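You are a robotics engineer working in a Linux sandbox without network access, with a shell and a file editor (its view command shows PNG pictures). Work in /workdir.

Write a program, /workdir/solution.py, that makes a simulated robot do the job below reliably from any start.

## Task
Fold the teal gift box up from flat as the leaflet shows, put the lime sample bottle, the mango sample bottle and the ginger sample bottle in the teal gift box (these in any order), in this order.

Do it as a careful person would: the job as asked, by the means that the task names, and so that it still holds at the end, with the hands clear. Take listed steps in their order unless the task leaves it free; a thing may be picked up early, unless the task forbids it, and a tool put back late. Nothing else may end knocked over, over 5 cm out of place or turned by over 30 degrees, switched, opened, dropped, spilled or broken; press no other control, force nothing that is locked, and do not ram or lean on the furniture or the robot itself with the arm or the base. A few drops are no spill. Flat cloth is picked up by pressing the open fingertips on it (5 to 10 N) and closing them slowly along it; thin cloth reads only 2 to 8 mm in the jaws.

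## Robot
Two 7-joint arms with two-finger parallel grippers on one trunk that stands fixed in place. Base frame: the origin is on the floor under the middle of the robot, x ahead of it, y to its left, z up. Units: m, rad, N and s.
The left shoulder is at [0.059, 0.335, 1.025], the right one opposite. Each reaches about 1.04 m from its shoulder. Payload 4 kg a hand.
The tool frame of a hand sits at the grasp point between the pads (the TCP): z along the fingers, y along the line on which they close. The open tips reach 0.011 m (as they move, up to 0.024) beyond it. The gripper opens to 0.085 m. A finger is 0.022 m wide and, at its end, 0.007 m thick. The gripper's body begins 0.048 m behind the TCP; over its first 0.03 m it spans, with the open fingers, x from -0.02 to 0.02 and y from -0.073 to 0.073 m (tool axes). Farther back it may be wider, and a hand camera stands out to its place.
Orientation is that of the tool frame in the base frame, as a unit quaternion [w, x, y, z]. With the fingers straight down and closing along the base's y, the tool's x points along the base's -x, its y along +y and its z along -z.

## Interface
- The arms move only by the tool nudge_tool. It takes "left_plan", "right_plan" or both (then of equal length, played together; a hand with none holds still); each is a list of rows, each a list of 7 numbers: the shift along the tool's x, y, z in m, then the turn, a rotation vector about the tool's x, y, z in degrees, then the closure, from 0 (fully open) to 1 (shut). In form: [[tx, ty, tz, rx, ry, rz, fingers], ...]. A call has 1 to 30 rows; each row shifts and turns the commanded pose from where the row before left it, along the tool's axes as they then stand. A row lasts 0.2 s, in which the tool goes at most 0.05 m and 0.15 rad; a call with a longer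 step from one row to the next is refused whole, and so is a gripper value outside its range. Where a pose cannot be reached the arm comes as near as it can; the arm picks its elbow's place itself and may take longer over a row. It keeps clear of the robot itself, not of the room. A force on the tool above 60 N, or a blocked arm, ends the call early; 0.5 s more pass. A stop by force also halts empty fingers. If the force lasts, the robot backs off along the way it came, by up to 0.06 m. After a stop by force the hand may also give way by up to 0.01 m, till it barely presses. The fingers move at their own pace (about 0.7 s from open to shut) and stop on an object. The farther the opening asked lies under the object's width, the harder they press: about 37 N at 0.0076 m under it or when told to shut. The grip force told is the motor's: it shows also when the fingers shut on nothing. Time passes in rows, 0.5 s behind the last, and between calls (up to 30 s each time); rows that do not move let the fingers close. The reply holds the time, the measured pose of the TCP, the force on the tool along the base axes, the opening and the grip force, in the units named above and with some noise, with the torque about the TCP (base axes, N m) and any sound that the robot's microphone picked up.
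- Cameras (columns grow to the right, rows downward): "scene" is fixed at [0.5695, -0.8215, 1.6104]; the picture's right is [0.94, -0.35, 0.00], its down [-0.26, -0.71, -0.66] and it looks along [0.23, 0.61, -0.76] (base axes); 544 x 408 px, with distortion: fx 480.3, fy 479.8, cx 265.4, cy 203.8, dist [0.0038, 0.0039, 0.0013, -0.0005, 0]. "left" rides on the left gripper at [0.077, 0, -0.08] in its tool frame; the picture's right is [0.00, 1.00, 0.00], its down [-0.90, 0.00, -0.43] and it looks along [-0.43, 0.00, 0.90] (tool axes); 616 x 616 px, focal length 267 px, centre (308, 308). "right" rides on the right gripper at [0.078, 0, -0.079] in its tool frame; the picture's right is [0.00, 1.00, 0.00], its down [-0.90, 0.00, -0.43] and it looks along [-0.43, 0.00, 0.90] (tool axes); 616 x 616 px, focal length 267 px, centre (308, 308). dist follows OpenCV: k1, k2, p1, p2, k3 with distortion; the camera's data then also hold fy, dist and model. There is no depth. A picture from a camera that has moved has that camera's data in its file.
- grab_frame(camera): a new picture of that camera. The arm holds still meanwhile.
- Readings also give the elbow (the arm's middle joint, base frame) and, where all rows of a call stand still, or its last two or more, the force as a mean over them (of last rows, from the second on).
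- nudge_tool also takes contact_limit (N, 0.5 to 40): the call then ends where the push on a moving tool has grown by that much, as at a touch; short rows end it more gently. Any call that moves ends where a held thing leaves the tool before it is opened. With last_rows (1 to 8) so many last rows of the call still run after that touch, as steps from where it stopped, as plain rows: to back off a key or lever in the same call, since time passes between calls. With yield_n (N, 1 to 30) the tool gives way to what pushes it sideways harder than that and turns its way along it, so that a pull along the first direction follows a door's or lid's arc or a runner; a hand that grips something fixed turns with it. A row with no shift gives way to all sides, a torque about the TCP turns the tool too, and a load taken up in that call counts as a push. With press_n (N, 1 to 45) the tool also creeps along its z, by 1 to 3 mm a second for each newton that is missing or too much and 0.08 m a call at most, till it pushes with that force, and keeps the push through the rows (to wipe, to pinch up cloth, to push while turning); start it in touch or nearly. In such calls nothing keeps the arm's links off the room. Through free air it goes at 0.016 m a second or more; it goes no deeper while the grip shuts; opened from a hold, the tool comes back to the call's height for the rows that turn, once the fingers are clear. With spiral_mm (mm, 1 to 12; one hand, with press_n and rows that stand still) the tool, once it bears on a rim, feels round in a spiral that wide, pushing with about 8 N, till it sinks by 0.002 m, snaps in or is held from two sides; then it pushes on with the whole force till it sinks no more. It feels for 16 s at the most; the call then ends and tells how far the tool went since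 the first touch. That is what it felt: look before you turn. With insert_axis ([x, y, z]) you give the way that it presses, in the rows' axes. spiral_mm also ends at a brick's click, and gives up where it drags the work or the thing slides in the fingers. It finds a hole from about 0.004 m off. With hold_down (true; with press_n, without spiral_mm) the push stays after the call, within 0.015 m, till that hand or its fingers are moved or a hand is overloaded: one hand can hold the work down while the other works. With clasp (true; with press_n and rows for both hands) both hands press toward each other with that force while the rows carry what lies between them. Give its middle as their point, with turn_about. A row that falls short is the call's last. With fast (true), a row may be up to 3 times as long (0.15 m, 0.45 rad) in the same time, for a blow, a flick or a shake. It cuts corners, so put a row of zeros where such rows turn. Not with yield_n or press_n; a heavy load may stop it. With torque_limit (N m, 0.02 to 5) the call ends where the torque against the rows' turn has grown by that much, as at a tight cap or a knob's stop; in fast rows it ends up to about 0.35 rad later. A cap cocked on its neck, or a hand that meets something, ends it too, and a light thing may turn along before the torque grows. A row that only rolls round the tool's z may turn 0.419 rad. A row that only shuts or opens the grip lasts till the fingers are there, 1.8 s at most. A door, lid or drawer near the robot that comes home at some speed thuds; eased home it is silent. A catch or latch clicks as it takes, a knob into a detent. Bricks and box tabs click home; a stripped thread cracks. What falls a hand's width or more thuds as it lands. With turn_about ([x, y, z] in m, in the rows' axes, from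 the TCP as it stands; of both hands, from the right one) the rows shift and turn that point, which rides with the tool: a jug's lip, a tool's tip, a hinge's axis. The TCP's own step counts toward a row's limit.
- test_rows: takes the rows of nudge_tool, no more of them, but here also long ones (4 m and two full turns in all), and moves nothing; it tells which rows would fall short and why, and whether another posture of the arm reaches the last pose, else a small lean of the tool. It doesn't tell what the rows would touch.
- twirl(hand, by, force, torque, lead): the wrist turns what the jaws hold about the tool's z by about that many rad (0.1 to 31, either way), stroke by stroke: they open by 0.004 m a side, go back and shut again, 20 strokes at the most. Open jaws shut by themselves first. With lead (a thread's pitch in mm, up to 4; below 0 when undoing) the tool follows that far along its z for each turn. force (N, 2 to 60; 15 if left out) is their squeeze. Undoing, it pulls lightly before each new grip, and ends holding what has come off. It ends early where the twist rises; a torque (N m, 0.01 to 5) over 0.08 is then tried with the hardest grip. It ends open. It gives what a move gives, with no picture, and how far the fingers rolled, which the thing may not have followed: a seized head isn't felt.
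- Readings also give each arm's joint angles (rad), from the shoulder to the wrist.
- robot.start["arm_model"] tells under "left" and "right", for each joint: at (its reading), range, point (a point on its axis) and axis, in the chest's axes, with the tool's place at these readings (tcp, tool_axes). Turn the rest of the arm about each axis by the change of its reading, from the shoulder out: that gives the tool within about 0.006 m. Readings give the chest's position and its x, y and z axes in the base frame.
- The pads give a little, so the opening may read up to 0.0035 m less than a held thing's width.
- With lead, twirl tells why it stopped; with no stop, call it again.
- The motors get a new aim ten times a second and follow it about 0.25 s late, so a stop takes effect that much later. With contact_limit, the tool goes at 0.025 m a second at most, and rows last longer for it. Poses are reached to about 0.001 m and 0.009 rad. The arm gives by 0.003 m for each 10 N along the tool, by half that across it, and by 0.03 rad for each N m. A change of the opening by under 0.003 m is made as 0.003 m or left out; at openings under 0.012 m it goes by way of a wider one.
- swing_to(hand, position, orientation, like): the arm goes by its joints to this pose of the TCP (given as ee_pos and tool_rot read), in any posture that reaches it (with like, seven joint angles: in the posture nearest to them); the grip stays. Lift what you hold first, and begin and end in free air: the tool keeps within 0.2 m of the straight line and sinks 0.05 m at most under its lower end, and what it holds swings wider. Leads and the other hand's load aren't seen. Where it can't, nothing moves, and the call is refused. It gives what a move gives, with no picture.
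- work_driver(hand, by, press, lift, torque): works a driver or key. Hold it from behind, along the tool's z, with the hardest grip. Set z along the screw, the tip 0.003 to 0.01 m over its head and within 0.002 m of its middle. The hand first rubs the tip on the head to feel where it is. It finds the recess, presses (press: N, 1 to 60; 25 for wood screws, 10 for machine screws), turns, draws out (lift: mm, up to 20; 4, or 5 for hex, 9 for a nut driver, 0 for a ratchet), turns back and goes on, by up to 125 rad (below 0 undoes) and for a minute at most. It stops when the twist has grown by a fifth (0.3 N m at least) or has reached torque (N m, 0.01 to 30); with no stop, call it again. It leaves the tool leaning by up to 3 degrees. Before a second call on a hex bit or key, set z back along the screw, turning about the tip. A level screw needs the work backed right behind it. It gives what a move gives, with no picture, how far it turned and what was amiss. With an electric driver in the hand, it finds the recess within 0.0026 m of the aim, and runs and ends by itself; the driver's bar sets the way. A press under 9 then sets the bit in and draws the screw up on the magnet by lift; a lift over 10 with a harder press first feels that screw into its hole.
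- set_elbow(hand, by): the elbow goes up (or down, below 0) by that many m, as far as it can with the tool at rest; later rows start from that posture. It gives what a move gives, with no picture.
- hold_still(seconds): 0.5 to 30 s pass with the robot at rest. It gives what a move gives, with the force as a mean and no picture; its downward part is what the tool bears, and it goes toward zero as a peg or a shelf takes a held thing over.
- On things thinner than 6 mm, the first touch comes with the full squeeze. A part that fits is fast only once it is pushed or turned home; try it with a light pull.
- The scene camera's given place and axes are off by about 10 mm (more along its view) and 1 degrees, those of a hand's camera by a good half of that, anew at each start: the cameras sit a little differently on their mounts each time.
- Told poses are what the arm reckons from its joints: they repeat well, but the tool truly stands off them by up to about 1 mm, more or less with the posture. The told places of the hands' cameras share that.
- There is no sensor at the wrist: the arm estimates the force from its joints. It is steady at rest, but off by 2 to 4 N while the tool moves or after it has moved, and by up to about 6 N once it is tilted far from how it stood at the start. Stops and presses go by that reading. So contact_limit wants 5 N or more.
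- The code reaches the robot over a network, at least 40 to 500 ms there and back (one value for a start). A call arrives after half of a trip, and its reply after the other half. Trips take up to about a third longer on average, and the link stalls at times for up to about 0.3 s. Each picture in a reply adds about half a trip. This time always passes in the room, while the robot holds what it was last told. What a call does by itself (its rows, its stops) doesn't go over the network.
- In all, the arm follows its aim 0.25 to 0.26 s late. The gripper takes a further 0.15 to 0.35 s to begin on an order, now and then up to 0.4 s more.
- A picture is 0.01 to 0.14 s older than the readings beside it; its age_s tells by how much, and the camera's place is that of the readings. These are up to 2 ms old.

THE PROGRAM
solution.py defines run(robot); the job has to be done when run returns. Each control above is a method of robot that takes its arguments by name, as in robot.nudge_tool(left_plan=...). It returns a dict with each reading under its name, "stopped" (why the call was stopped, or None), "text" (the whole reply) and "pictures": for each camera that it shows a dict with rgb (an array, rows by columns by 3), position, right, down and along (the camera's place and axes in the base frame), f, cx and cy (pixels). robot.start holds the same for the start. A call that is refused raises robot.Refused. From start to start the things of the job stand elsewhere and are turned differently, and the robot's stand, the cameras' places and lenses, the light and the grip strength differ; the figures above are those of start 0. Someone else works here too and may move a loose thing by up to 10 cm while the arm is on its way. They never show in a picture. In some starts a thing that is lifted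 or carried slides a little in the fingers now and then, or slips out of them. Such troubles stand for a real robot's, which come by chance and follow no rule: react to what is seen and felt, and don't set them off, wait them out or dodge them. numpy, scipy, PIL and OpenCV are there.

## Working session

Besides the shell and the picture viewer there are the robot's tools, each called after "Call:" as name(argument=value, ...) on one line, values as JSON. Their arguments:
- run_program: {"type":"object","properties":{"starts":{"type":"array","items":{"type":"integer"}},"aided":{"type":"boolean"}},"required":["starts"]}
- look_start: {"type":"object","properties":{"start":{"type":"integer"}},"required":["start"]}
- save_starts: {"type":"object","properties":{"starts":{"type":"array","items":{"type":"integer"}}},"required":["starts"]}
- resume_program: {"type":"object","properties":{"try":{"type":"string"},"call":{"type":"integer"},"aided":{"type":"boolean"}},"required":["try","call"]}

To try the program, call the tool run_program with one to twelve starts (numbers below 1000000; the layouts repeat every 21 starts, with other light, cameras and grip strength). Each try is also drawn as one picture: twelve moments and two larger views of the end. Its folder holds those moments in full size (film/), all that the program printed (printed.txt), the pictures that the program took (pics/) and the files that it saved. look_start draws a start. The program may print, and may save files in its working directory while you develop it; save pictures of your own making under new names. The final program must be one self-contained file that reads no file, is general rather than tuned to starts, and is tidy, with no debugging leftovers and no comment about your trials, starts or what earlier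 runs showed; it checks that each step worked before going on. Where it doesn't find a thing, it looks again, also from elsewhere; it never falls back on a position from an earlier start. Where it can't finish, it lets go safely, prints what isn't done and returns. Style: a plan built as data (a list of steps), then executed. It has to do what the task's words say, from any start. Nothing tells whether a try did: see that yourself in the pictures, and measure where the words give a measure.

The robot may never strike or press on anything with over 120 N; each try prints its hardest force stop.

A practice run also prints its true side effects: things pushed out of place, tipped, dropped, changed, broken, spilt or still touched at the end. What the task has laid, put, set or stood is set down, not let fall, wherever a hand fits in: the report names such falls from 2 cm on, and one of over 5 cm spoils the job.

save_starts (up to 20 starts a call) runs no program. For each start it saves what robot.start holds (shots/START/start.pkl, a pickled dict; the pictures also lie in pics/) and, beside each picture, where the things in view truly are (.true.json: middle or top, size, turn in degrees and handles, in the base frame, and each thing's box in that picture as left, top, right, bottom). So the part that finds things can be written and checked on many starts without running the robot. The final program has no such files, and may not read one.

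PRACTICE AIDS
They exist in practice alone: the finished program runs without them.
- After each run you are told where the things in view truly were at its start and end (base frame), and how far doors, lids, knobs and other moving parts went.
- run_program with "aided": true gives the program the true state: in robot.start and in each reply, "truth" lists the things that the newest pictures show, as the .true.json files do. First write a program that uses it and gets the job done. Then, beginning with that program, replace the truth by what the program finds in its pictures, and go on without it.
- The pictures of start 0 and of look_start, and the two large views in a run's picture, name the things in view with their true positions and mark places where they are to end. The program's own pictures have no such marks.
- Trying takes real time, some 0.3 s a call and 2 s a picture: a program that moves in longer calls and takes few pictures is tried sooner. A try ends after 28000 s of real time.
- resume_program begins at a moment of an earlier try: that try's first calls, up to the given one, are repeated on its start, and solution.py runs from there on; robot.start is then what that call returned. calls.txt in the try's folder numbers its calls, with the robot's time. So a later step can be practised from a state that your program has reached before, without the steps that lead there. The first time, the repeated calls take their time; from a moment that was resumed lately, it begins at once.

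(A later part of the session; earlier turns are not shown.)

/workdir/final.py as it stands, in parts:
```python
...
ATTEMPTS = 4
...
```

```bash
cd /workdir && cat src/e_job.py src/f_plan.py src/dev.py; cat r.py src/r.py 2>/dev/null
```

```text
# ---------------------------------------------------------------- the job

WALL_STATION, END_STATION, PIVOT, RESTING = 0.072, 0.060, 0.022, 0.11
SWEPT_DISCS = [(PIVOT, 0.0, 0.224), (0.072, 0.165, 0.075), (0.072, -0.16, 0.07), (0.145, -0.147, 0.075)]
SEARCH_SPOTS = [vec(0.68, -0.1, 0.72), vec(0.68, 0.25, 0.72), vec(0.62, -0.3, 0.72)]
CALIBRATION_VIEWS = {"left": [(0.34, 25, 90), (0.34, 25, 270), (0.31, 35, 180)],
                     "right": [(0.32, 15, 90), (0.32, 15, 270), (0.30, 30, 180), (0.28, 0, 180)]}
SLOTS = [(0.022, -0.066), (0.022, 0.066), (-0.022, 0.0), (0.0, -0.07), (0.0, 0.07), (0.0, 0.0),
         (0.022, 0.0), (-0.022, -0.066), (-0.022, 0.066), (-0.025, -0.04), (-0.025, 0.04)]
HOLDING_FORCE = 30
GRASP_OPENING, RELEASE_OPENING = 0.07, 0.054


def end_folds(end, *angles):
    return {(part, 0, end): angle for part, angle in zip(END_SHAPES, angles)}


class Job:
    """What is known of the box and the bottles, and the actions that change them."""

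    def __init__(self, robot):
        self.left, self.right = Arm(robot, "left"), Arm(robot, "right")
        self.box = self.bench = None
        self.locked, self.bottles, self.stowed = set(), {}, set()
        self.carrier = None

    # ------------------------------------------------------------ looking

    def partner(self, arm):
        return self.right if arm is self.left else self.left

    def sight_blank(self):
        self.right.park()
        for spot in SEARCH_SPOTS:
            blank = find_blank(self.left.view(spot, 0.42, lean=35))
            if blank:
                return blank
        raise Trouble("the blank is not in sight")

    def survey(self):
        """Calibrate both cameras on the blank, find board and bottles, and choose where to fold."""
        blank, levels = self.sight_blank(), []
        for arm in (self.left, self.right):
            self.partner(arm).park()
            pictures = [arm.view(blank.centre, *view) for view in CALIBRATION_VIEWS[arm.hand]]
            blank, mount, errors = calibrate(pictures, blank)
            if len(errors) < 400 or np.mean(np.abs(errors) < 1) < 0.85:
                raise Trouble("the views of the blank disagree")
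            arm.mount = mount
            levels.append(blank.centre[2])
        self.box = Box(vec(*blank.centre[:2], np.mean(levels)), wrap(blank.yaw, 180), {})
        self.bench = next(filter(None, (find_board_edge(picture, self.box) for picture in pictures[::-1])), None)
        if not self.bench:
            raise Trouble("the board's edge is not in sight")
        self.search_bottles(list(BOTTLE_COLOURS))
        self.bench = self.roomiest_bench()
        self.look()

    def surveyed(self):
        return self.bench is not None and len(self.bottles) == len(BOTTLE_COLOURS)

    def roomiest_bench(self):
        """The place along the edge where the work stays farthest from the bottles."""
        def merit(bench):
            gap = min(clearance(bench.at(x, y)[None], self.bottle_posts()) - radius for x, y, radius in SWEPT_DISCS)
            awkward = max(0.0, abs(bench.centre[1] + 0.13) - 0.08)
            return min(gap, 0.035) - 0.1 * np.linalg.norm(bench.centre - self.bench.centre) - 0.5 * awkward
        return max((self.bench._replace(centre=self.bench.at(0, y)) for y in np.linspace(-0.15, 0.15, 61)), key=merit)

    def look(self, *alternatives):
        """Measure the box from above; alternatives are other folds that it may have by now."""
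        self.left.park()
        guesses = [self.box.with_folds(folds) for folds in alternatives or [{}]]
        target, distance = self.box.centre, 0.28
        for _ in range(5):
            picture = self.right.view(target, distance, heading=wrap(guesses[0].yaw, 180))
            box, fit = find_box(picture, guesses)
            if fit > 0.93 and np.linalg.norm(box.centre - target) < 0.03:
                self.box = box
                return picture
            target, distance = (box.centre, 0.29) if fit > 0.85 else ((target + box.centre) / 2, 0.36)
        raise Trouble("the box does not look as it should")

    def on_board(self, bottle):
        x, y = self.bench.local(bottle.centre)
        return -0.02 < x < 0.36 and abs(y) < 0.6

    def spot_bottles(self, arm, target, distance, names, swerve=22):
        """Look at the target from two sides; returns the bottles seen and how well they fit."""
        self.partner(arm).park()
        toward = bearing(target - arm.shoulder)
        pictures = [arm.view(target, distance, lean=38, heading=toward + turn) for turn in (-swerve, swerve)]
        return {name: find_bottle(pictures, name, self.box.centre[2], self.on_board) for name in names}

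    def search_bottles(self, names):
        best = dict.fromkeys(names, 0.55)
        for name in names:
            self.bottles.pop(name, None)
        for along, swerve in ((0.2, 22), (0.35, 35), (0.05, 35)):
            for arm in (self.left, self.right):
                target = self.bench.at(0.19, arm.side * along)
                for name, (bottle, fit) in self.spot_bottles(arm, target, 0.35, names, swerve).items():
                    if fit > best[name]:
                        self.bottles[name], best[name] = bottle, fit
                if min(best.values()) > 0.75:
                    return
            if all(name in self.bottles for name in names):
                return
        raise Trouble("not in sight: " + ", ".join(name for name in names if name not in self.bottles))

    # ------------------------------------------------------------ moving and holding the box

    def press_down(self, x, y, opening, force):
        """Set the right hand's open fingers on the box's floor."""
        arm = self.right
        pose = tips_at(self.box.at(x, y, CARD + 0.005), attitude(wrap(self.box.yaw, 180)), opening)
        arm.swing(shifted(pose, UP * 0.1))
        arm.move(shifted(pose, UP * 0.06))
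        arm.move(pose, contact_limit=8)
        arm.move(*[pose] * 5, press_n=force)
        if abs(arm.measured().p[2] + 0.005 - pose.p[2]) > 0.0045:
            raise Trouble("the hand did not land on the box's floor")

    def hold(self, x, y, opening):
        """Hold the box down, without pushing it sideways."""
        arm = self.right
        self.press_down(x, y, opening, HOLDING_FORCE)
        eased = shifted(arm.aim, arm.force() * vec(1, 1, 0) * 0.0004)
        arm.move(eased, eased, eased, step=0.002, press_n=HOLDING_FORCE, hold_down=True)

    def move_box(self, depth, turn):
        goal = self.bench.at(depth)
        by = wrap(self.bench.yaw + turn - self.box.yaw)
        walls = [side for side in (-1, 1) if self.wall_stands(side)]
        if walls:
            self.carry_box(min(walls, key=lambda side: side * self.box.X @ self.bench.X), goal, by)
        else:
            self.drag_blank(goal, by)
        self.box = self.box._replace(centre=goal, yaw=self.box.yaw + by)
        self.look()

    def box_is_at(self, depth, turn):
        x, y = self.bench.local(self.box.centre)
        return abs(x - depth) < 0.004 and abs(y) < 0.012 and abs(wrap(self.box.yaw - self.bench.yaw - turn)) < 2.5

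    def drag_blank(self, goal, by):
        arm = self.right
        self.press_down(-0.02 * np.sign(self.box.X @ self.bench.X), 0.0, FULL_OPENING, 11)
        target, R = goal + rot("z", by) @ (arm.measured().p - self.box.centre), rot("z", by) @ arm.aim.R
        for _ in range(4):
            short = (target - arm.measured().p) * vec(1, 1, 0)
            arm.trace(*[Pose(arm.aim.p + short, R, FULL_OPENING)] * 3, step=0.005, press_n=11)
            if np.linalg.norm((target - arm.measured().p)[:2]) < 0.0015:
                break
        arm.rise(0.1)

    def carry_box(self, side, goal, by):
        """Pinch a standing long wall and slide the box along; wide turns are made at the board's edge."""
        arm, box = self.right, self.box
        toward = bearing(goal - arm.shoulder)
        heading = toward - by / 2 + wrap(box.yaw + 90 + by / 2 - toward, 180)

        def pinch(centre, turn, height, opening=0.0):
            point = centre + rot("z", turn) @ box.X * side * HALF_WIDTH + UP * height
            return tips_at(point, attitude(heading + turn), opening)

        arm.swing(pinch(box.centre, 0, 0.12))
        arm.move(pinch(box.centre, 0, 0.07, 0.04), pinch(box.centre, 0, 0.07, 0.04))
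        arm.move(pinch(box.centre, 0, 0.02, 0.04), contact_limit=8)
        arm.grip(0.0)
        if not 0.001 < arm.opening() < 0.006:
            raise Trouble("the wall is not between the fingers")
        if abs(by) > 45:
            pivot = self.bench.at(PIVOT)
            route = [pinch(pivot, turn, 0.021) for turn in np.linspace(0, by, 27)]
        else:
            route = [pinch(box.centre + (goal - box.centre) * k, by * k, 0.021) for k in np.linspace(0, 1, 7)]
        arm.attempt(*route, pinch(goal, by, 0.02), step=0.015)
        arm.grip(0.04)
        arm.rise(0.1)

    # ------------------------------------------------------------ folding

    def fold_wall(self, side):
        """Lift the overhanging long wall and lay it right over, so that it springs back upright."""
        arm, name = self.left, ("wall", side, 0)
        self.hold(-side * 0.025, 0.0, FULL_OPENING)
        flat = self.box.unfolded(name)
        heading = bearing(-flat.out) - 28
        R = attitude(heading, 58)

        def push(angle):
            wall = flat.folded(angle)
            radius = np.interp(angle, (0, 90, 120, 180), (0.045, 0.032, 0.036, 0.043))
            lead = np.interp(angle, (0, 90, 180), (0, 0.007, 0.004))
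            return tips_against(wall.at(radius, 0, -CARD / 2) - flat.out * lead, -wall.normal, R)

        under = push(-10)
        clear = Pose(under.p + flat.out * 0.06 + UP * 0.15, attitude(heading, 15), 0.0)
        arm.swing(clear)
        arm.move(shifted(under, flat.out * 0.05 + UP * 0.03), shifted(under, flat.out * 0.04), under)
        arm.move(*map(push, range(0, 171, 10)), step=0.015)
        for a in (180, 190, 200, 210): arm.move(push(a))
        arm.move(*map(push, range(170, 59, -15)), shifted(push(60), flat.out * 0.05 + UP * 0.01), clear)
        self.right.rise(0.1)
        self.look(*[{name: angle, ("ear", side, -1): -angle / 3, ("ear", side, 1): -angle / 3}
                    for angle in (0, 30, 50, 70, 87, 105)])

    def wall_stands(self, side):
        return 76 < self.box.folds.get(("wall", side, 0), 0) < 105

    def end_attitude(self, end, lean):
        """The left hand over a box end, leaning outward, its +y finger toward the box."""
        return attitude(bearing(-end * self.box.Y), lean, 270)

    def hold_for_end(self, end):
        self.hold(0.0, -end * 0.036, 0.066)

    def fold_ears(self, end):
        """Sweep each ear inward and far over, so that it springs back across the end."""
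        arm, R = self.left, self.end_attitude(end, 20)
        box = self.box.with_folds({("wall", -1, 0): 90, ("wall", 1, 0): 90})
        self.hold_for_end(end)
        for count, side in enumerate(side for side in (-end, end) if not self.ear_is_in(side, end)):
            flat = box.unfolded(("ear", side, end))

            def push(angle):
                ear = flat.folded(angle)
                return tips_against(ear.at(0.036, 0.0165, -CARD / 2), -ear.normal, R)

            if count == 0:
                arm.swing(shifted(push(-70), UP * 0.15))
            arm.move(shifted(push(-70), UP * 0.05), *map(push, np.linspace(-70, 175, 14)))
            arm.move(*map(push, (150, 120, 90, 60)), shifted(push(60), UP * 0.05))
        arm.rise(0.1)
        self.right.rise(0.1)
        picture = self.look({("ear", -1, end): 90, ("ear", 1, end): 90})
        ears = [("ear", side, end) for side in (-1, 1)]
        self.box = self.box.with_folds({ear: ear_angle(picture, self.box, ear) or 0.0 for ear in ears})

    def ear_is_in(self, side, end):
        return 72 < self.box.folds.get(("ear", side, end), 0) < 108

    def ears_are_in(self, end):
        return self.ear_is_in(-1, end) and self.ear_is_in(1, end)

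    def close_end(self, end):
        """Raise the end flap, roll it over the ears, pinch it down inside and press its tabs home."""
        arm, flat = self.left, self.box.unfolded(("outer", 0, end))
        self.hold_for_end(end)

        def spot(out, up, lean, opening=0.0):
            point = flat.at(out / 1000, 0, up / 1000)
            return tips_at(point, self.end_attitude(end, lean), opening / 1000, y=opening / 2000)

        def lift(angle, lean, radius=0.088):
            flap = flat.folded(angle)
            return tips_against(flap.at(radius, 0, -CARD / 2), -flap.normal, self.end_attitude(end, lean))

        def roll(angle, lean, radius):
            flap = flat._replace(origin=flat.at(-RIM_WIDTH * angle / 90, 0, WALL_HEIGHT)).folded(90 + angle)
            return tips_against(flap.at(radius / 1000, 0, -CARD / 2), -flap.normal, self.end_attitude(end, lean), 0.036)

        def prop(angle, lean, opening):
            point = flat.folded(angle).at(0.028, 0, -0.0028)
            return tips_at(point, self.end_attitude(end, lean), opening / 1000, y=-opening / 2000)

        arm.heard = ""
        arm.swing(spot(135, 150, 20))
        if self.box.folds.get(("outer", 0, end), 0) < 20:
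            arm.move(spot(135, 100, 20), spot(135, 30, 58), spot(125, -20, 58), spot(88, -20, 58))
            arm.move(*[lift(angle, np.interp(angle, (30, 80), (58, 35))) for angle in range(0, 81, 10)],
                     lift(90, 30, 0.083), step=0.015)
            arm.trace(*[roll(0, 30, 35)] * 3)
            arm.trace(*[roll(*row) for row in ROLL_OVER], step=0.005)
        else:
            arm.move(spot(70, 130, 58, 80), shifted(prop(25, 58, 80), flat.out * 0.06), prop(25, 58, 80))
            arm.trace(*[prop(angle, 58, 80) for angle in range(30, 91, 15)], step=0.008)
            arm.trace(*[prop(90, 58 - 38 * k, 80 - 44 * k) for k in np.linspace(0, 1, 12)], step=0.005)
        arm.trace(*[spot(*row) for row in TUCK_IN], step=0.003)
        closed = spot(-7, 7, 0, 9.5)
        arm.trace(closed._replace(opening=0.0))
        arm.grip(0.0)
        tucked = arm.opening() < 0.013
        arm.trace(shifted(closed, UP * 0.003, 0.035))
        arm.trace(shifted(closed, UP * 0.065, 0.035))
        if tucked:
            on_rim = tips_at(flat.at(-0.0054, 0, 0.0525), self.end_attitude(end, 0))
            arm.move(*[shifted(on_rim, UP * 0.02)] * 5, on_rim)
            arm.move(*[on_rim] * 10, press_n=25)
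        arm.rise(0.12)
        self.right.rise(0.1)
        self.look(*[end_folds(end, *angles) for angles in ((90, 90, 90), (70, 70, 60), (50, 55, 35), (25, 30, 20))])
        if tucked and self.box.folds["outer", 0, end] > 80:
            self.locked.add(end)

    def end_is_locked(self, end):
        return end in self.locked

    # ------------------------------------------------------------ bottles

    def bottle_posts(self, without=None):
        return [post for name, bottle in self.bottles.items() if name != without for post in bottle.posts()]

    def nearest_arm(self, point):
        return min((self.left, self.right), key=lambda arm: np.linalg.norm(point - arm.shoulder))

    def inspect(self, name):
        """Measure a bottle from close by, searching the board anew if it is not where it was."""
        for _ in range(3):
            if name in self.bottles:
                centre = self.bottles[name].centre
                bottle, fit = self.spot_bottles(self.nearest_arm(centre), centre, 0.25, [name])[name]
                if fit > 0.62:
                    self.bottles[name] = bottle
                    return bottle
            self.search_bottles([name])
        raise Trouble(f"the {name} bottle cannot be made out")

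    def choose_grasp(self, arm, name):
        bottle, posts = self.bottles[name], self.bottle_posts(name) + self.box.posts()
        toward = bearing(bottle.centre - arm.shoulder)
        if bottle.tilt:
            along = toward + wrap(bottle.yaw - toward, 180)
            options = [(attitude(along, lean), lean / 10000) for lean in (0, 15, 30)]
        else:
            options = [(attitude(toward + turn, lean), abs(turn) / 10000 + abs(lean - 35) / 5000)
                       for turn in range(-75, 76, 15) for lean in (25, 35, 45)]
        poses = [(Pose(bottle.centre - R[:, 2] * 0.006, R, GRASP_OPENING), cost) for R, cost in options]
        merits = [(min(clearance(hand_points(pose), posts), 0.02) - cost, pose) for pose, cost in poses
                  if arm.reaches(pose) and arm.reaches(shifted(pose, UP * 0.1))]
        if not merits:
            raise Trouble(f"the {name} bottle is out of reach")
        return max(merits, key=lambda merit: merit[0])[1]

    def choose_release(self, arm, name, grasp):
        """The roomiest way to set the bottle in the box: the hand's pose and the bottle there."""
        bottle, posts, merits = self.bottles[name], self.bottle_posts(name) + self.box.posts(), []
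        for rank, slot in enumerate(SLOTS):
            centre = vec(*self.box.at(*slot)[:2], bottle.centre[2] + CARD)
            for turn in range(-120, 121, 10):
                spin = rot("z", turn)
                pose = Pose(centre + spin @ (grasp.p - bottle.centre), spin @ grasp.R, RELEASE_OPENING)
                there = bottle._replace(centre=centre, yaw=bottle.yaw + turn)
                askew = abs(wrap(bearing(pose.R[:, 0]) - bearing(centre - arm.shoulder)))
                if arm.reaches(pose) and arm.reaches(shifted(pose, UP * 0.1)) and askew < 100:
                    gap = clearance(np.concatenate([hand_points(pose), *there.faces(None)]), posts)
                    merits.append((min(gap, 0.012) - rank / 1000 - askew / 40000, pose, there))
        if not merits:
            raise Trouble("the box is out of reach")
        return max(merits, key=lambda merit: merit[0])[1:]

    def set_down(self, arm, floor):
        """Lower the held bottle till it bears; `floor` is the hand's pose at which it should."""
        for height, step in ((0.012, 0.005), (-0.008, 0.0015)):
            if arm.attempt(shifted(floor, UP * height, 0.0), step=step, contact_limit=6):
                break
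        return arm.aim.p[2] - floor.p[2]

    def stow(self, name):
        """Stand the bottle in the box."""
        bottle = self.inspect(name)
        arm = self.nearest_arm(bottle.centre)
        grasp = self.choose_grasp(arm, name)
        release, there = self.choose_release(arm, name, grasp)
        arm.grip(GRASP_OPENING)
        arm.swing(shifted(grasp, UP * 0.13))
        arm.move(shifted(grasp, UP * 0.08))
        seen, fit = find_bottle([arm.picture()], name, self.box.centre[2], lambda other: other.tilt == bottle.tilt)
        if fit < 0.5 or np.linalg.norm(seen.centre - bottle.centre) > 0.009:
            raise Trouble(f"the {name} bottle has been moved")
        arm.move(grasp, contact_limit=7)
        arm.grip(0.0)
        if not 0.033 < arm.opening() < 0.044:
            raise Trouble(f"the {name} bottle is not between the fingers")
        line = np.linspace(bottle.centre, there.centre, 40) * vec(1, 1, 0) + UP * (self.box.centre[2] + 0.068)
        height = 0.068 if clearance(line, self.bottle_posts(name)) > 0.04 else 0.11
        self.carrier = arm
        arm.move(shifted(grasp, UP * height, 0.0), step=0.015)
        arm.picture()
        arm.move(shifted(release, UP * height, 0.0), step=0.025)
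        arm.picture()
        self.set_down(arm, release)
        arm.grip(RELEASE_OPENING)
        self.carrier = None
        arm.move(shifted(arm.aim, UP * 0.11), step=0.02)
        self.bottles[name] = there
        self.check_contents()

    def check_contents(self):
        picture = self.look()
        self.stowed = set()
        for name in BOTTLE_COLOURS:
            bottle, fit = find_bottle([picture], name, self.box.centre[2] + CARD, self.box.contains)
            if fit > 0.6:
                self.bottles[name] = bottle
                self.stowed.add(name)

    def is_stowed(self, name):
        return name in self.stowed

    # ------------------------------------------------------------ letting go

    def let_go(self):
        """Free both hands and lift them clear of the work."""
        for arm in (self.left, self.right):
            if arm.measured().p[2] < 0.9:
                arm.resync()
                arm.grip(min(arm.opening() + 0.02, FULL_OPENING))
                arm.rise(0.13)

    def stand_clear(self):
        self.left.park()
        self.right.park()


ROLL_OVER = [(15, 30, 35), (30, 30, 34), (45, 30, 33), (60, 28, 31), (75, 26, 29), (90, 24, 27)]
TUCK_IN = [(-31, 40, 20, 36), (-31, 30, 15, 36), (-32, 20, 8, 36), (-33, 12, 3, 36),
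           (-33, 7, 0, 36), (-26, 7, 0, 29), (-20, 7, 0, 24)]


# ---------------------------------------------------------------- the plan

Step = namedtuple("Step", "what action check arguments")

PLAN = [
    Step("find the blank, the board's edge and the bottles", Job.survey, Job.surveyed, ()),
    Step("draw the blank to the board's edge", Job.move_box, Job.box_is_at, (WALL_STATION, 0)),
    Step("fold up the first long wall", Job.fold_wall, Job.wall_stands, (-1,)),
    Step("turn the second long wall to the edge", Job.move_box, Job.box_is_at, (WALL_STATION, 180)),
    Step("fold up the second long wall", Job.fold_wall, Job.wall_stands, (1,)),
    Step("turn the first end over the edge", Job.move_box, Job.box_is_at, (END_STATION, 210)),
    Step("fold in the first end's ears", Job.fold_ears, Job.ears_are_in, (-1,)),
    Step("roll the first end over its ears and lock it", Job.close_end, Job.end_is_locked, (-1,)),
    Step("turn the second end over the edge", Job.move_box, Job.box_is_at, (END_STATION, 30)),
    Step("fold in the second end's ears", Job.fold_ears, Job.ears_are_in, (1,)),
    Step("roll the second end over its ears and lock it", Job.close_end, Job.end_is_locked, (1,)),
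    Step("set the box back on the board", Job.move_box, Job.box_is_at, (RESTING, 0)),
    Step("put the lime bottle in the box", Job.stow, Job.is_stowed, ("lime",)),
    Step("put the mango bottle in the box", Job.stow, Job.is_stowed, ("mango",)),
    Step("put the ginger bottle in the box", Job.stow, Job.is_stowed, ("ginger",)),
]
ATTEMPTS = 4


def carry_out(job, step, refused):
    """Repeat a step's action till its check holds; returns whether it does."""
    for _ in range(ATTEMPTS):
        if step.check(job, *step.arguments):
            return True
        try:
            step.action(job, *step.arguments)
        except (Trouble, refused) as trouble:
            print(f"{step.what}: {trouble}")
            job.let_go()
    return step.check(job, *step.arguments)


def run(robot):
    job = Job(robot)
    for index, step in enumerate(PLAN):
        if not carry_out(job, step, robot.Refused):
            print("Not done: " + "; ".join(left.what for left in PLAN[index:]))
            break
    else:
        print("The box is folded and holds the three bottles.")
    job.stand_clear()


# ---- dev logging proxy
import pickle, time
SHORT={'front wall':'F','back wall':'B','right front ear':'rfe','right back ear':'rbe','left front ear':'lfe','left back ear':'lbe','right outer wall':'rO','right wall top':'rT','right inner wall':'rI','left outer wall':'lO','left wall top':'lT','left inner wall':'lI'}
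_F=open('log.txt','w'); _print=print
def print(*a):
    _F.write('   >> '+' '.join(str(x) for x in a)+'\n'); _F.flush(); _print(*a)
class Spy:
    def __init__(s,robot):
        s.seen={}; s._r=robot; s.start=robot.start; s.Refused=robot.Refused; s.n=0; s.T={}; s.shots=[]; s.see(robot.start); s.last=''
        for c,p in robot.start.get('pictures',{}).items(): s.shots.append((0,c,p,dict(s.T)))
    def see(s,r):
        t=r.get('truth'); s.now={}
        for x in ((t['things'] if isinstance(t,dict) else t) if t else []): s.T[x['name']]=x; s.now[x['name']]=x
    def tr(s):
        o=[]; b=s.now.get('teal gift box')
        if b: o.append(f"({b['centre'][0]*1e3:.0f},{b['centre'][1]*1e3:.0f},{b['centre'][2]*1e3:.0f},y{b['yaw']+90:.0f},t{b['tilt']})")
        for k,v in SHORT.items():
            x=s.now.get('teal gift box '+k)
            if x: o.append(f"{v}={x['now']:.0f}")
        for k in('lime','mango','ginger'):
            x=s.now.get(k+' sample bottle')
            if x: o.append(f"{k[0]}({x['centre'][0]*1e3:.0f},{x['centre'][1]*1e3:.0f},{x['centre'][2]*1e3:.0f},t{x.get('tilt')})")
        out=[]
        for x in o:
            k=x.split('=')[0] if '=' in x else x.split('(')[0]
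            if s.seen.get(k,k+'=0')!=x: out.append(x)
            s.seen[k]=x
        return ' '.join(out)
    def __getattr__(s,name):
        f=getattr(s._r,name)
        def g(**k):
            import sys
            fr=sys._getframe(1); who=[]
            while fr and len(who)<1:
                if fr.f_code.co_name not in('attempt','trace','rise','park','view','move','swing','grip','picture','go','<lambda>','<listcomp>'): who.append(f'{fr.f_code.co_name}:{fr.f_lineno}')
                fr=fr.f_back
            try: r=f(**k)
            except s.Refused as e:
                _F.write(f'REFUSED {who} {name} {e}\n'); _F.flush(); raise
            s.n+=1; s.see(r)
            if name=='grab_frame':
                s.shots.append((s.n,k['camera'],r['pictures'][k['camera']],dict(s.T)))
                _F.write(f"[{s.n}] pic {k['camera']} {who[0]} | {s.tr()}\n"); _F.flush(); return r
            if name=='test_rows': _F.write(f"[{s.n}] test {r['text'][:200]}\n"); return r
            h=k.get('hand') or ('left' if 'left_plan' in k else 'right')
            ex=' '.join(l for l in r['text'].split('\n') if not l.startswith(('time_s','left_','right_','chest','left joints','right joints')))
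            import re; ex=re.sub(r'stops so far: \d+|stopped in |\((left|right) hand\)','',ex); ex=ex.replace("the force on the tool changed by as much as was asked; the commanded pose now lies on the row's line, as far along as the tool got",'touch').replace('the commanded pose is now the measured one','')
            p=r[h+'_ee_pos']
            _F.write(f"[{s.n}] {r['time_s']:.0f} {who[0]} {name[:2]} {h[0].upper()}({p[0]*1e3:.0f},{p[1]*1e3:.0f},{p[2]*1e3:.0f}) F({','.join(f'{x:.0f}' for x in r[h+'_force'])}) w{r[h+'_gripper_width']*1e3:.1f}"+(f" q({' '.join(f'{x:.1f}' for x in r[h+'_joint angles'])})" if name=='swing_to' else '')+f" {ex[:200]} | {s.tr()}\n"); _F.flush()
            return r
        return g
def _note(*a): _F.write('   .. '+' '.join(str(x) for x in a)+'\n'); _F.flush()
_fb=find_box
def find_box(p,g):
    b,f=_fb(p,g); _note('box',np.round(b.centre*1e3,1),round(float(b.yaw),1),'fit',round(f,3),' '.join(f"{k[0][0]}{k[1]:+d}{k[2]:+d}={v:.0f}".replace('+1','+').replace('-1','-',2 if k[1]*k[2]>0 and k[1]<0 else int(min(k[1:])<0)).replace('+0','') for k,v in b.folds.items())); return b,f
_fbo=find_bottle
def find_bottle(p,n,l,pl):
    b,f=_fbo(p,n,l,pl)
    if b: _note(n,np.round(b.centre*1e3),b.tilt,round(f,2))
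    return b,f
_ea=ear_angle
def ear_angle(p,b,e):
    a=_ea(p,b,e); _note(e,a); return a
_cal=calibrate
def calibrate(p,b):
    r=_cal(p,b); _note('cal',np.round(r[0].centre*1e3,1),round(r[0].yaw,2),len(r[2]),round(np.mean(abs(r[2])<1),3)); return r
_co=carry_out
def carry_out(job,step,refused):
    import copy
    if RESUME and not _STATES:
        n,what,st=[x for x in pickle.load(open(f'/workdir/runs/{RESUME[0]}/states.pkl','rb')) if x[0]==RESUME[1]][-1]
        if what!=step.what: return True
        job.box=Box(*st['box']); job.bench=Bench(*st['bench']); job.locked=st['locked']; job.stowed=st['stowed']
        job.bottles={k:Bottle(*v) for k,v in st['bottles'].items()}; job.left.mount,job.right.mount=st['mounts']; job.left.robot.n=n
        for arm in (job.left,job.right):
            if arm.opening()<0.004: arm.aim=arm.aim._replace(opening=0.0)
        HOOK(job)
    _F.write(f'== {job.left.robot.n} {step.what}\n')
    _STATES.append((job.left.robot.n,step.what,dict(box=job.box and tuple(copy.deepcopy(job.box)),bench=job.bench and tuple(job.bench),locked=set(job.locked),stowed=set(job.stowed),bottles={k:tuple(v) for k,v in job.bottles.items()},mounts=(job.left.mount,job.right.mount))))
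    pickle.dump(_STATES,open('states.pkl','wb'))
    if STOP and STOP in step.what: raise _Stop
    return _co(job,step,refused)
_STATES=[]; RESUME=None; STOP=None
class _Stop(Exception): pass
def HOOK(job): pass
_run=run
def run(robot):
    spy=Spy(robot)
    try: _run(spy)
    except _Stop: pass
    finally: pickle.dump(spy.shots,open('shots.pkl','wb'))
RESUME=('025_start0',118); STOP='turn the second end'; ATTEMPTS=2
def HOOK(job):
    job.left.robot.n=140; job.look(end_folds(-1,50,45,55))
```

View /workdir/start0/pics/000_scene.png

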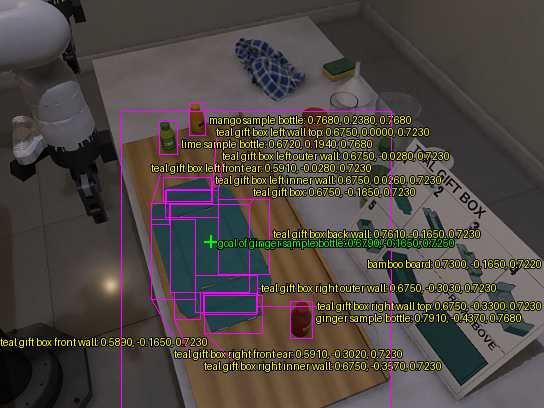

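```bash
cd /workdir && ls v pics runs | head -100; cat runs/025_start0/log.txt | cut -c1-200 | head -120
```

```text
pics:

runs:
002_start0
003_start0
004_start0
005_start0
006_start0
007_start0
008_start0
009_start0
010_start0
011_start0
012_start0
013_start0
014_start0
015_start0
016_start0
017_start0
018_start0
019_start0
020_start0
021_start13
021_start3
021_start5
021_start8
022_start13
022_start3
022_start5
023_start0
024_start0
025_start0
026_start0

v:
a.png
b.png
c.png
== 49 fold up the first long wall
[50] 152 press_down:705 sw R(649,-165,841) F(-0,1,-0) w85.1 q(0.3 0.9 0.0 1.1 -0.0 1.1 -0.3)  | (624,-165,723,y0,t0) rT=-0 lT=-0 l(672,194,768,t0) m(768,238,768,t0) g(791,-437,768,t0)
[51] 154 press_down:706 nu R(649,-165,800) F(-0,0,-0) w85.1  | 
[52] 157 press_down:707 nu R(648,-165,740) F(0,1,3) w85.1  | 
[53] 159 press_down:708 nu R(650,-164,735) F(-13,-2,25) w85.6  | (625,-165,723,y0,t0)
[54] 162 fold_wall:781 sw L(441,-155,868) F(-0,-0,-0) w85.1 q(1.0 0.7 0.1 1.4 0.1 0.8 -0.5)  | 
[55] 165 fold_wall:782 nu L(502,-155,718) F(0,2,-0) w0.0  | 
[56] 170 fold_wall:783 nu L(586,-159,761) F(-14,9,23) w0.0  | (634,-165,723,y0,t0) F=151 B=1 rfe=-41 lfe=-41 lT=0
[57] 175 fold_wall:784 nu L(442,-155,868) F(-1,-1,3) w0.0  | F=82 rfe=-32 lfe=-32
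[58] 177 fold_wall:785 nu R(649,-166,815) F(0,0,-1) w85.1  | (631,-165,723,y0,t0) F=81
[59] 180 look:660 sw L(439,316,995) F(0,0,1) w0.0 q(0.1 0.2 0.0 1.8 -0.0 1.1 -0.0)  | 
[60] 182 look:664 sw R(581,-165,920) F(-1,1,-1) w85.1 q(0.3 0.7 0.0 1.3 -0.0 1.2 -0.3)  | 
[61] pic right look:664 | 
   .. box [ 631.3 -165.   721.5] -0.0 fit 0.972 w-=82 e--=-33 e-+=-33
== 61 turn the second long wall to the edge
[62] 189 carry_box:748 sw R(570,-165,866) F(1,1,-1) w85.1 q(0.3 0.7 -0.0 1.4 0.0 1.0 1.3)  | 
[63] 191 carry_box:749 nu R(570,-165,815) F(-0,1,-1) w40.0  | 
[64] 194 carry_box:750 nu R(570,-165,764) F(0,1,3) w40.0  | 
[65] 195 carry_box:751 nu R(569,-165,764) F(0,1,2) w2.8  | (631,-165,724,y0,t0) F=90
[66] 202 carry_box:759 nu R(634,-164,767) F(-0,2,-1) w2.8  | (572,-164,724,y181,t2) F=88
[67] 204 carry_box:759 nu R(684,-164,765) F(-1,1,1) w2.8  | (622,-164,724,y180,t1) F=89
[68] 206 carry_box:760 nu R(684,-164,766) F(-1,2,0) w40.0  | (622,-164,723,y180,t0) F=82
[69] 208 carry_box:761 nu R(684,-165,866) F(1,0,-2) w40.0  | 
[70] 212 look:664 sw R(580,-166,919) F(1,-1,-0) w40.0 q(0.3 0.7 0.0 1.3 -0.0 1.2 -0.3)  | 
[71] pic right look:664 | 
   .. box [ 621.1 -164.3  721.5] -179.4 fit 0.766 w-=82 e--=-33 e-+=-37
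[72] 215 look:664 sw R(589,-165,999) F(-1,1,-2) w40.0 q(0.3 0.6 0.0 1.1 -0.0 1.4 -0.3)  | 
[73] pic right look:664 | 
   .. box [ 621.3 -164.5  721.5] -179.4 fit 0.783 w-=82 e--=-34 e-+=-33
[74] 217 look:664 sw R(588,-165,999) F(-1,1,-2) w40.0 q(0.3 0.6 0.0 1.1 -0.0 1.4 -0.3)  | 
[75] pic right look:664 | 
   .. box [ 621.4 -164.5  721.5] -179.4 fit 0.778 w-=82 e--=-35 e-+=-34
[76] 218 look:664 sw R(588,-165,999) F(-1,1,-2) w40.0 q(0.3 0.6 0.0 1.1 -0.0 1.4 -0.3)  | 
[77] pic right look:664 | 
   .. box [ 621.3 -164.5  721.5] -179.4 fit 0.778 w-=82 e--=-35 e-+=-34
[78] 220 look:664 sw R(588,-165,999) F(-1,1,-2) w40.0 q(0.3 0.6 0.0 1.1 -0.0 1.4 -0.3)  | 
[79] pic right look:664 | 
   .. box [ 621.3 -164.5  721.5] -179.4 fit 0.778 w-=82 e--=-35 e-+=-34
   >> turn the second long wall to the edge: the box does not look as it should
== 79 fold up the second long wall
[80] 223 press_down:705 sw R(648,-165,840) F(-1,-1,1) w40.0 q(0.3 0.9 0.0 1.1 -0.0 1.1 -0.3)  | 
[81] 224 press_down:706 nu R(648,-165,801) F(0,1,-2) w85.1  | 
[82] 228 press_down:707 nu R(647,-165,740) F(2,-1,1) w85.1  | 
[83] 230 press_down:708 nu R(648,-164,735) F(-9,-2,24) w85.6  | F=81
[84] 234 fold_wall:781 sw L(440,-156,868) F(2,2,1) w0.0 q(1.0 0.7 0.1 1.4 0.1 0.8 -0.5)  | (623,-164,723,y180,t0)
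[85] 236 fold_wall:782 nu L(500,-156,718) F(1,3,1) w0.0  | 
[86] 242 fold_wall:783 nu L(585,-159,761) F(-15,7,24) w0.0  | (632,-165,723,y181,t0) B=152 rfe=-30 rbe=-44 lfe=-30 lbe=-44 rT=0
[87] 247 fold_wall:784 nu L(441,-156,867) F(0,-1,-1) w0.0  | B=82 rbe=-33 lbe=-33
[88] 248 fold_wall:785 nu R(647,-165,757) F(1,1,-1) w85.1 stopped in row 3 (right hand): the held thing left the tool;  | (629,-165,723,y181,t0)
[89] 250 fold_wall:785 nu R(648,-164,834) F(0,0,-0) w85.1  | 
[90] 253 look:660 sw L(439,315,994) F(0,-2,2) w0.0 q(0.0 0.2 0.0 1.8 0.0 1.1 -0.0)  | 
[91] 255 look:664 sw R(580,-165,919) F(2,0,-0) w85.1 q(0.3 0.7 0.0 1.3 -0.0 1.1 -0.3)  | 
[92] pic right look:664 | 
   .. box [ 629.1 -164.3  721.5] -179.3 fit 0.777 w-=81 e--=-32 e-+=-32 w+=83 e+-=-33 e++=-33
[93] 258 look:664 sw R(593,-165,999) F(-1,-0,-2) w85.1 q(0.3 0.6 0.0 1.1 -0.0 1.4 -0.3)  | 
[94] pic right look:664 | 
   .. box [ 629.2 -164.5  721.5] -179.3 fit 0.951 w-=82 e--=14 e-+=17 w+=83 e+-=-33 e++=-33
== 94 turn the first end over the edge
[95] 264 carry_box:748 sw R(568,-166,866) F(0,0,0) w85.1 q(0.3 0.7 -0.0 1.4 0.0 1.0 1.3)  | 
[96] 266 carry_box:749 nu R(567,-165,814) F(1,-1,2) w40.0  | 
[97] 269 carry_box:750 nu R(568,-165,764) F(1,0,0) w40.0  | 
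[98] 271 carry_box:751 nu R(568,-165,764) F(1,0,1) w2.8  | (629,-164,724,y181,t0) B=90
[99] 273 carry_box:759 nu R(557,-196,766) F(2,1,-2) w2.8  | (611,-165,724,y210,t1) B=89
[100] 275 carry_box:760 nu R(557,-196,766) F(1,1,-1) w40.0  | (611,-164,723,y210,t0) B=82
[101] 277 carry_box:761 nu R(557,-196,866) F(1,1,-1) w40.0  | 
[102] 282 look:664 sw R(574,-187,919) F(0,2,-2) w40.0 q(0.3 0.6 -0.0 1.4 -0.0 1.1 0.3)  | 
[103] pic right look:664 | 
   .. box [ 610.4 -164.1  721.5] -149.4 fit 0.96 w-=81 e--=27 e-+=32 w+=83 e+-=-32 e++=-34
== 103 fold in the first end's ears
[104] 285 press_down:705 sw R(629,-195,847) F(-1,0,1) w40.0 q(0.2 0.8 0.0 1.2 0.0 1.1 0.3)  | lI=-0
[105] 286 press_down:706 nu R(629,-196,807) F(1,2,-0) w66.0  | 
[106] 290 press_down:707 nu R(629,-195,747) F(0,0,2) w66.0  | 
[107] 292 press_down:708 nu R(630,-196,741) F(-9,-5,29) w69.2  | 
[108] 297 fold_ears:812 sw L(464,-112,913) F(2,-0,1) w0.0 q(0.7 0.6 -0.1 1.6 -0.1 0.7 -1.3)  | (612,-164,723,y210,t0)
[109] 302 fold_ears:813 nu L(529,-115,762) F(1,2,0) w0.0  | (612,-164,723,y211,t0) B=80 rbe=172 l(673,194,768,t0) m(769,238,768,t0)
[110] 304 fold_ears:814 nu L(504,-56,812) F(-0,1,1) w0.0  | rbe=90 lbe=-32
[111] 309 fold_ears:813 nu L(606,-69,763) F(0,1,-0) w0.0  | F=80 rfe=167
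[112] 311 fold_ears:814 nu L(567,-17,812) F(-1,-2,-1) w0.0  | rfe=86
[113] 313 fold_ears:815 nu L(566,-17,913) F(2,1,-0) w0.0  | 
[114] 314 fold_ears:816 nu R(628,-195,765) F(0,2,1) w66.0 stopped in row 3 (right hand): the held thing left the tool;  | (612,-164,723,y210,t0)
[115] 316 fold_ears:816 nu R(630,-196,841) F(-2,1,-2) w66.0  | 
[116] 320 look:660 sw L(440,316,995) F(-1,1,1) w0.0 q(0.0 0.2 -0.0 1.8 0.0 1.1 -0.0)  | 
[117] 322 look:664 sw R(573,-186,919) F(-1,-0,-0) w66.0 q(0.3 0.6 -0.0 1.4 0.0 1.1 0.3)  | 
[118] pic right look:664 | 
   .. box [ 612.2 -163.2  721.5] -149.3 fit 0.971 w-=80 e--=86 e-+=37 w+=81 e+-=92 e++=-33
   .. ('ear', -1, -1) 86.0
   .. ('ear', 1, -1) 90.0
== 118 roll the first end over its ears and lock it
[119] 324 press_down:705 sw R(630,-194,846) F(-0,2,0) w66.0 q(0.2 0.8 -0.0 1.2 0.0 1.1 0.3)  | 
[120] 325 press_down:706 nu R(630,-194,808) F(1,-0,-0) w66.0  | 
[121] 328 press_down:707 nu R(630,-194,746) F(-0,0,2) w66.0  | 
[122] 330 press_down:708 nu R(631,-194,741) F(-11,-2,30) w69.2  | (613,-163,723,y211,t0)
[123] 334 close_end:845 sw L(481,57,896) F(0,1,0) w0.0 q(0.3 0.5 -0.2 1.9 -0.2 0.5 -0.9)  | 
[124] 337 close_end:846 nu L(499,28,715) F(-0,1,-1) w0.0  | rO=1
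[125] 342 close_end:847 nu L(544,-48,827) F(0,2,0) w0.0  | (614,-163,723,y211,t0) rfe=88 rO=85 rT=6 rI=5 g(792,-437,768,t0)
[126] 343 close_end:849 nu L(536,-35,815) F(0,2,0) w35.7  | rfe=89 rO=86 rT=4 rI=4
[127] 347 close_end:850 nu L(558,-71,790) F(0,-1,5) w36.3  | rfe=101 rbe=100 rO=92 rT=70 rI=13
[128] 352 close_end:851 nu L(559,-73,755) F(0,-3,1) w25.3 stopped in row 18 (left hand): the held thing left the tool;  | F=82 B=82 rfe=89 rbe=89 rO=89 rT=57 rI=105
[129] 354 close_end:853 nu L(556,-69,754) F(3,-4,2) w9.2  | rfe=90 rbe=90 rO=90 rT=61 rI=118
[130] 355 close_end:854 nu L(556,-69,754) F(3,-4,2) w9.2  | F=83 B=83
[131] 356 close_end:856 nu L(556,-68,758) F(1,1,1) w35.2  | rfe=89 rbe=89 rO=89 rT=57 rI=106
[132] 358 close_end:857 nu L(556,-67,819) F(1,-0,1) w35.2  | F=82 B=82 rfe=86 rbe=87 rO=51 rT=35 rI=65
[133] 360 close_end:860 nu L(557,-70,800) F(2,1,4) w0.0  | (615,-163,723,y211,t0) rO=50 rT=41 rI=78
[134] 363 close_end:861 nu L(561,-77,797) F(0,-2,25) w0.0  | (615,-162,723,y211,t0) F=84 B=84 rfe=100 rbe=99 rO=59 rI=79
[135] 365 close_end:862 nu L(559,-73,898) F(2,-1,-1) w0.0  | F=82 B=82 rfe=86 rbe=89 rT=35 rI=65 lT=-0
[136] 366 close_end:863 nu R(630,-194,765) F(-1,2,-0) w75.9 stopped in row 3 (right hand): the held thing left the tool;  | (615,-163,723,y211,t0)
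[137] 368 close_end:863 nu R(632,-194,841) F(-0,1,-0) w66.0  | rO=50
[138] 372 look:660 sw L(440,316,995) F(2,0,0) w0.0 q(0.0 0.2 0.0 1.8 -0.0 1.1 -0.0)  | 
[139] 374 look:664 sw R(575,-185,920) F(-1,1,-0) w66.0 q(0.3 0.6 0.0 1.4 0.0 1.1 0.3)  | 
[140] pic right look:664 | 
   .. box [ 614.1 -163.2  721.5] -149.2 fit 0.965 w-=82 e--=77 e-+=44 w+=84 e+-=86 e++=-34 o-=48 r-=43 i-=58
[141] 376 press_down:705 sw R(632,-194,847) F(-2,0,1) w66.0 q(0.2 0.8 0.0 1.2 -0.0 1.1 0.3)  | 
[142] 377 press_down:706 nu R(632,-194,807) F(0,1,-1) w66.0  | 
[143] 381 press_down:707 nu R(633,-194,746) F(-2,1,2) w66.0  | 
[144] 383 press_down:708 nu R(633,-194,741) F(-13,-4,29) w69.7  | 
[145] 386 close_end:845 sw L(482,57,896) F(-1,-1,0) w0.0 q(0.3 0.5 -0.2 1.9 -0.2 0.5 -0.8)  | 
[146] 390 close_end:846 nu L(500,28,715) F(1,2,-0) w0.0  | (615,-162,723,y211,t0)
[147] 395 close_end:847 nu L(546,-48,827) F(2,0,1) w0.0  | (616,-162,723,y211,t0)
[148] 397 close_end:849 nu L(538,-36,815) F(-1,-0,1) w36.1  | 
[149] 401 close_end:850 nu L(559,-70,789) F(-0,2,7) w38.9  | F=85 B=85 rfe=112 rbe=109 rO=73 rT=49 rI=67
```

```bash
cd /workdir && cat > r.py <<'E'
RESUME=('024_start0',49); STOP='turn the second end'; ATTEMPTS=2
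E
./mk r.py
```

```text
1152 solution.py
```

Call:
resume_program(try="024_start0", call=49, aided=true)

```text
start 0: the program ran to its end; ended at 380 s after 94 calls; force stops 0; side effects: none; picture: runs/027_start0/film.png
truly, at the start (base frame, m): teal gift box middle [0.675, -0.165, 0.723], turned -90.0 degrees; lime sample bottle middle [0.672, 0.194, 0.768], turned -5.0 degrees; teal gift box inside top [0.679, -0.165, 0.725], turned -90.0 degrees; mango sample bottle middle [0.768, 0.238, 0.768], turned 52.0 degrees; ginger sample bottle middle [0.791, -0.437, 0.768], turned 42.0 degrees; teal gift box front wall middle [0.589, -0.165, 0.723], turned to 0.0 degrees (shut 90.0, open 0.0); teal gift box right front ear middle [0.591, -0.302, 0.723], turned to 0.0 degrees (shut 90.0, open 0.0); teal gift box right outer wall middle [0.675, -0.303, 0.723], turned to 0.0 degrees (shut 90.0, open 0.0); teal gift box right wall top middle [0.675, -0.33, 0.723], turned to 0.0 degrees (shut 90.0, open 0.0); teal gift box right inner wall middle [0.675, -0.357, 0.723], turned to 0.0 degrees (shut 90.0, open 0.0); teal gift box left front ear middle [0.591, -0.028, 0.723], turned to 0.0 degrees (shut 90.0, open 0.0); teal gift box left inner wall middle [0.675, 0.026, 0.723], turned to 0.0 degrees (shut 90.0, open 0.0); bamboo board middle [0.73, -0.165, 0.722], turned -90.0 degrees; teal gift box left outer wall middle [0.675, -0.028, 0.723], turned to 0.0 degrees (shut 90.0, open 0.0); teal gift box left wall top middle [0.675, 0.0, 0.723], turned to 0.0 degrees (shut 90.0, open 0.0); teal gift box back wall middle [0.761, -0.165, 0.723], turned to 0.0 degrees (shut 90.0, open 0.0)
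truly, at the end (base frame, m): teal gift box middle [0.611, -0.165, 0.723], turned 120.0 degrees; lime sample bottle middle [0.673, 0.194, 0.768], turned -5.0 degrees; teal gift box inside top [0.608, -0.167, 0.725], turned 120.0 degrees; mango sample bottle middle [0.769, 0.238, 0.768], turned 52.0 degrees; ginger sample bottle middle [0.792, -0.437, 0.768], turned 42.0 degrees; teal gift box back wall middle [0.557, -0.196, 0.748], turned to 87.9 degrees (shut 90.0, open 0.0); teal gift box right wall top middle [0.556, -0.069, 0.771], turned to 92.2 degrees (shut 90.0, open 0.0); teal gift box front wall middle [0.665, -0.133, 0.748], turned to 87.9 degrees (shut 90.0, open 0.0); teal gift box right inner wall middle [0.558, -0.073, 0.748], turned to 86.9 degrees (shut 90.0, open 0.0); teal gift box right outer wall middle [0.554, -0.066, 0.748], turned to 89.4 degrees (shut 90.0, open 0.0); teal gift box right front ear middle [0.587, -0.052, 0.747], turned to 89.5 degrees (shut 90.0, open 0.0); teal gift box left back ear middle [0.607, -0.317, 0.746], turned to -41.6 degrees (shut 90.0, open 0.0); teal gift box left outer wall middle [0.68, -0.284, 0.724], turned to 0.6 degrees (shut 90.0, open 0.0); teal gift box left front ear middle [0.746, -0.237, 0.746], turned to -41.6 degrees (shut 90.0, open 0.0); teal gift box left wall top middle [0.694, -0.307, 0.724], turned to 0.0 degrees (shut 90.0, open 0.0); bamboo board middle [0.731, -0.165, 0.722], turned -90.0 degrees
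truly, parts that move: teal gift box front wall turns from 90 (shut) to 0 (open) degrees: 0 at the start, 0 to 162 on the way, 87.9 at the end; teal gift box right front ear turns from 90 (shut) to 0 (open) degrees: 0 at the start, -78.9 to 169.8 on the way, 89.5 at the end; teal gift box right outer wall turns from 90 (shut) to 0 (open) degrees: 0 at the start, 0 to 90.6 on the way, 89.4 at the end; teal gift box right wall top turns from 90 (shut) to 0 (open) degrees: 0 at the start, 0 to 97.6 on the way, 92.2 at the end; teal gift box right inner wall turns from 90 (shut) to 0 (open) degrees: 0 at the start, 0 to 109.8 on the way, 86.9 at the end; teal gift box left front ear turns from 90 (shut) to 0 (open) degrees: 0 at the start, -78.9 to 0 on the way, -41.6 at the end; teal gift box left inner wall turns from 90 (shut) to 0 (open) degrees: 0 at the start, 0 to 0 on the way, 0 at the end; teal gift box left outer wall turns from 90 (shut) to 0 (open) degrees: 0 at the start, 0 to 0.6 on the way, 0.6 at the end
```

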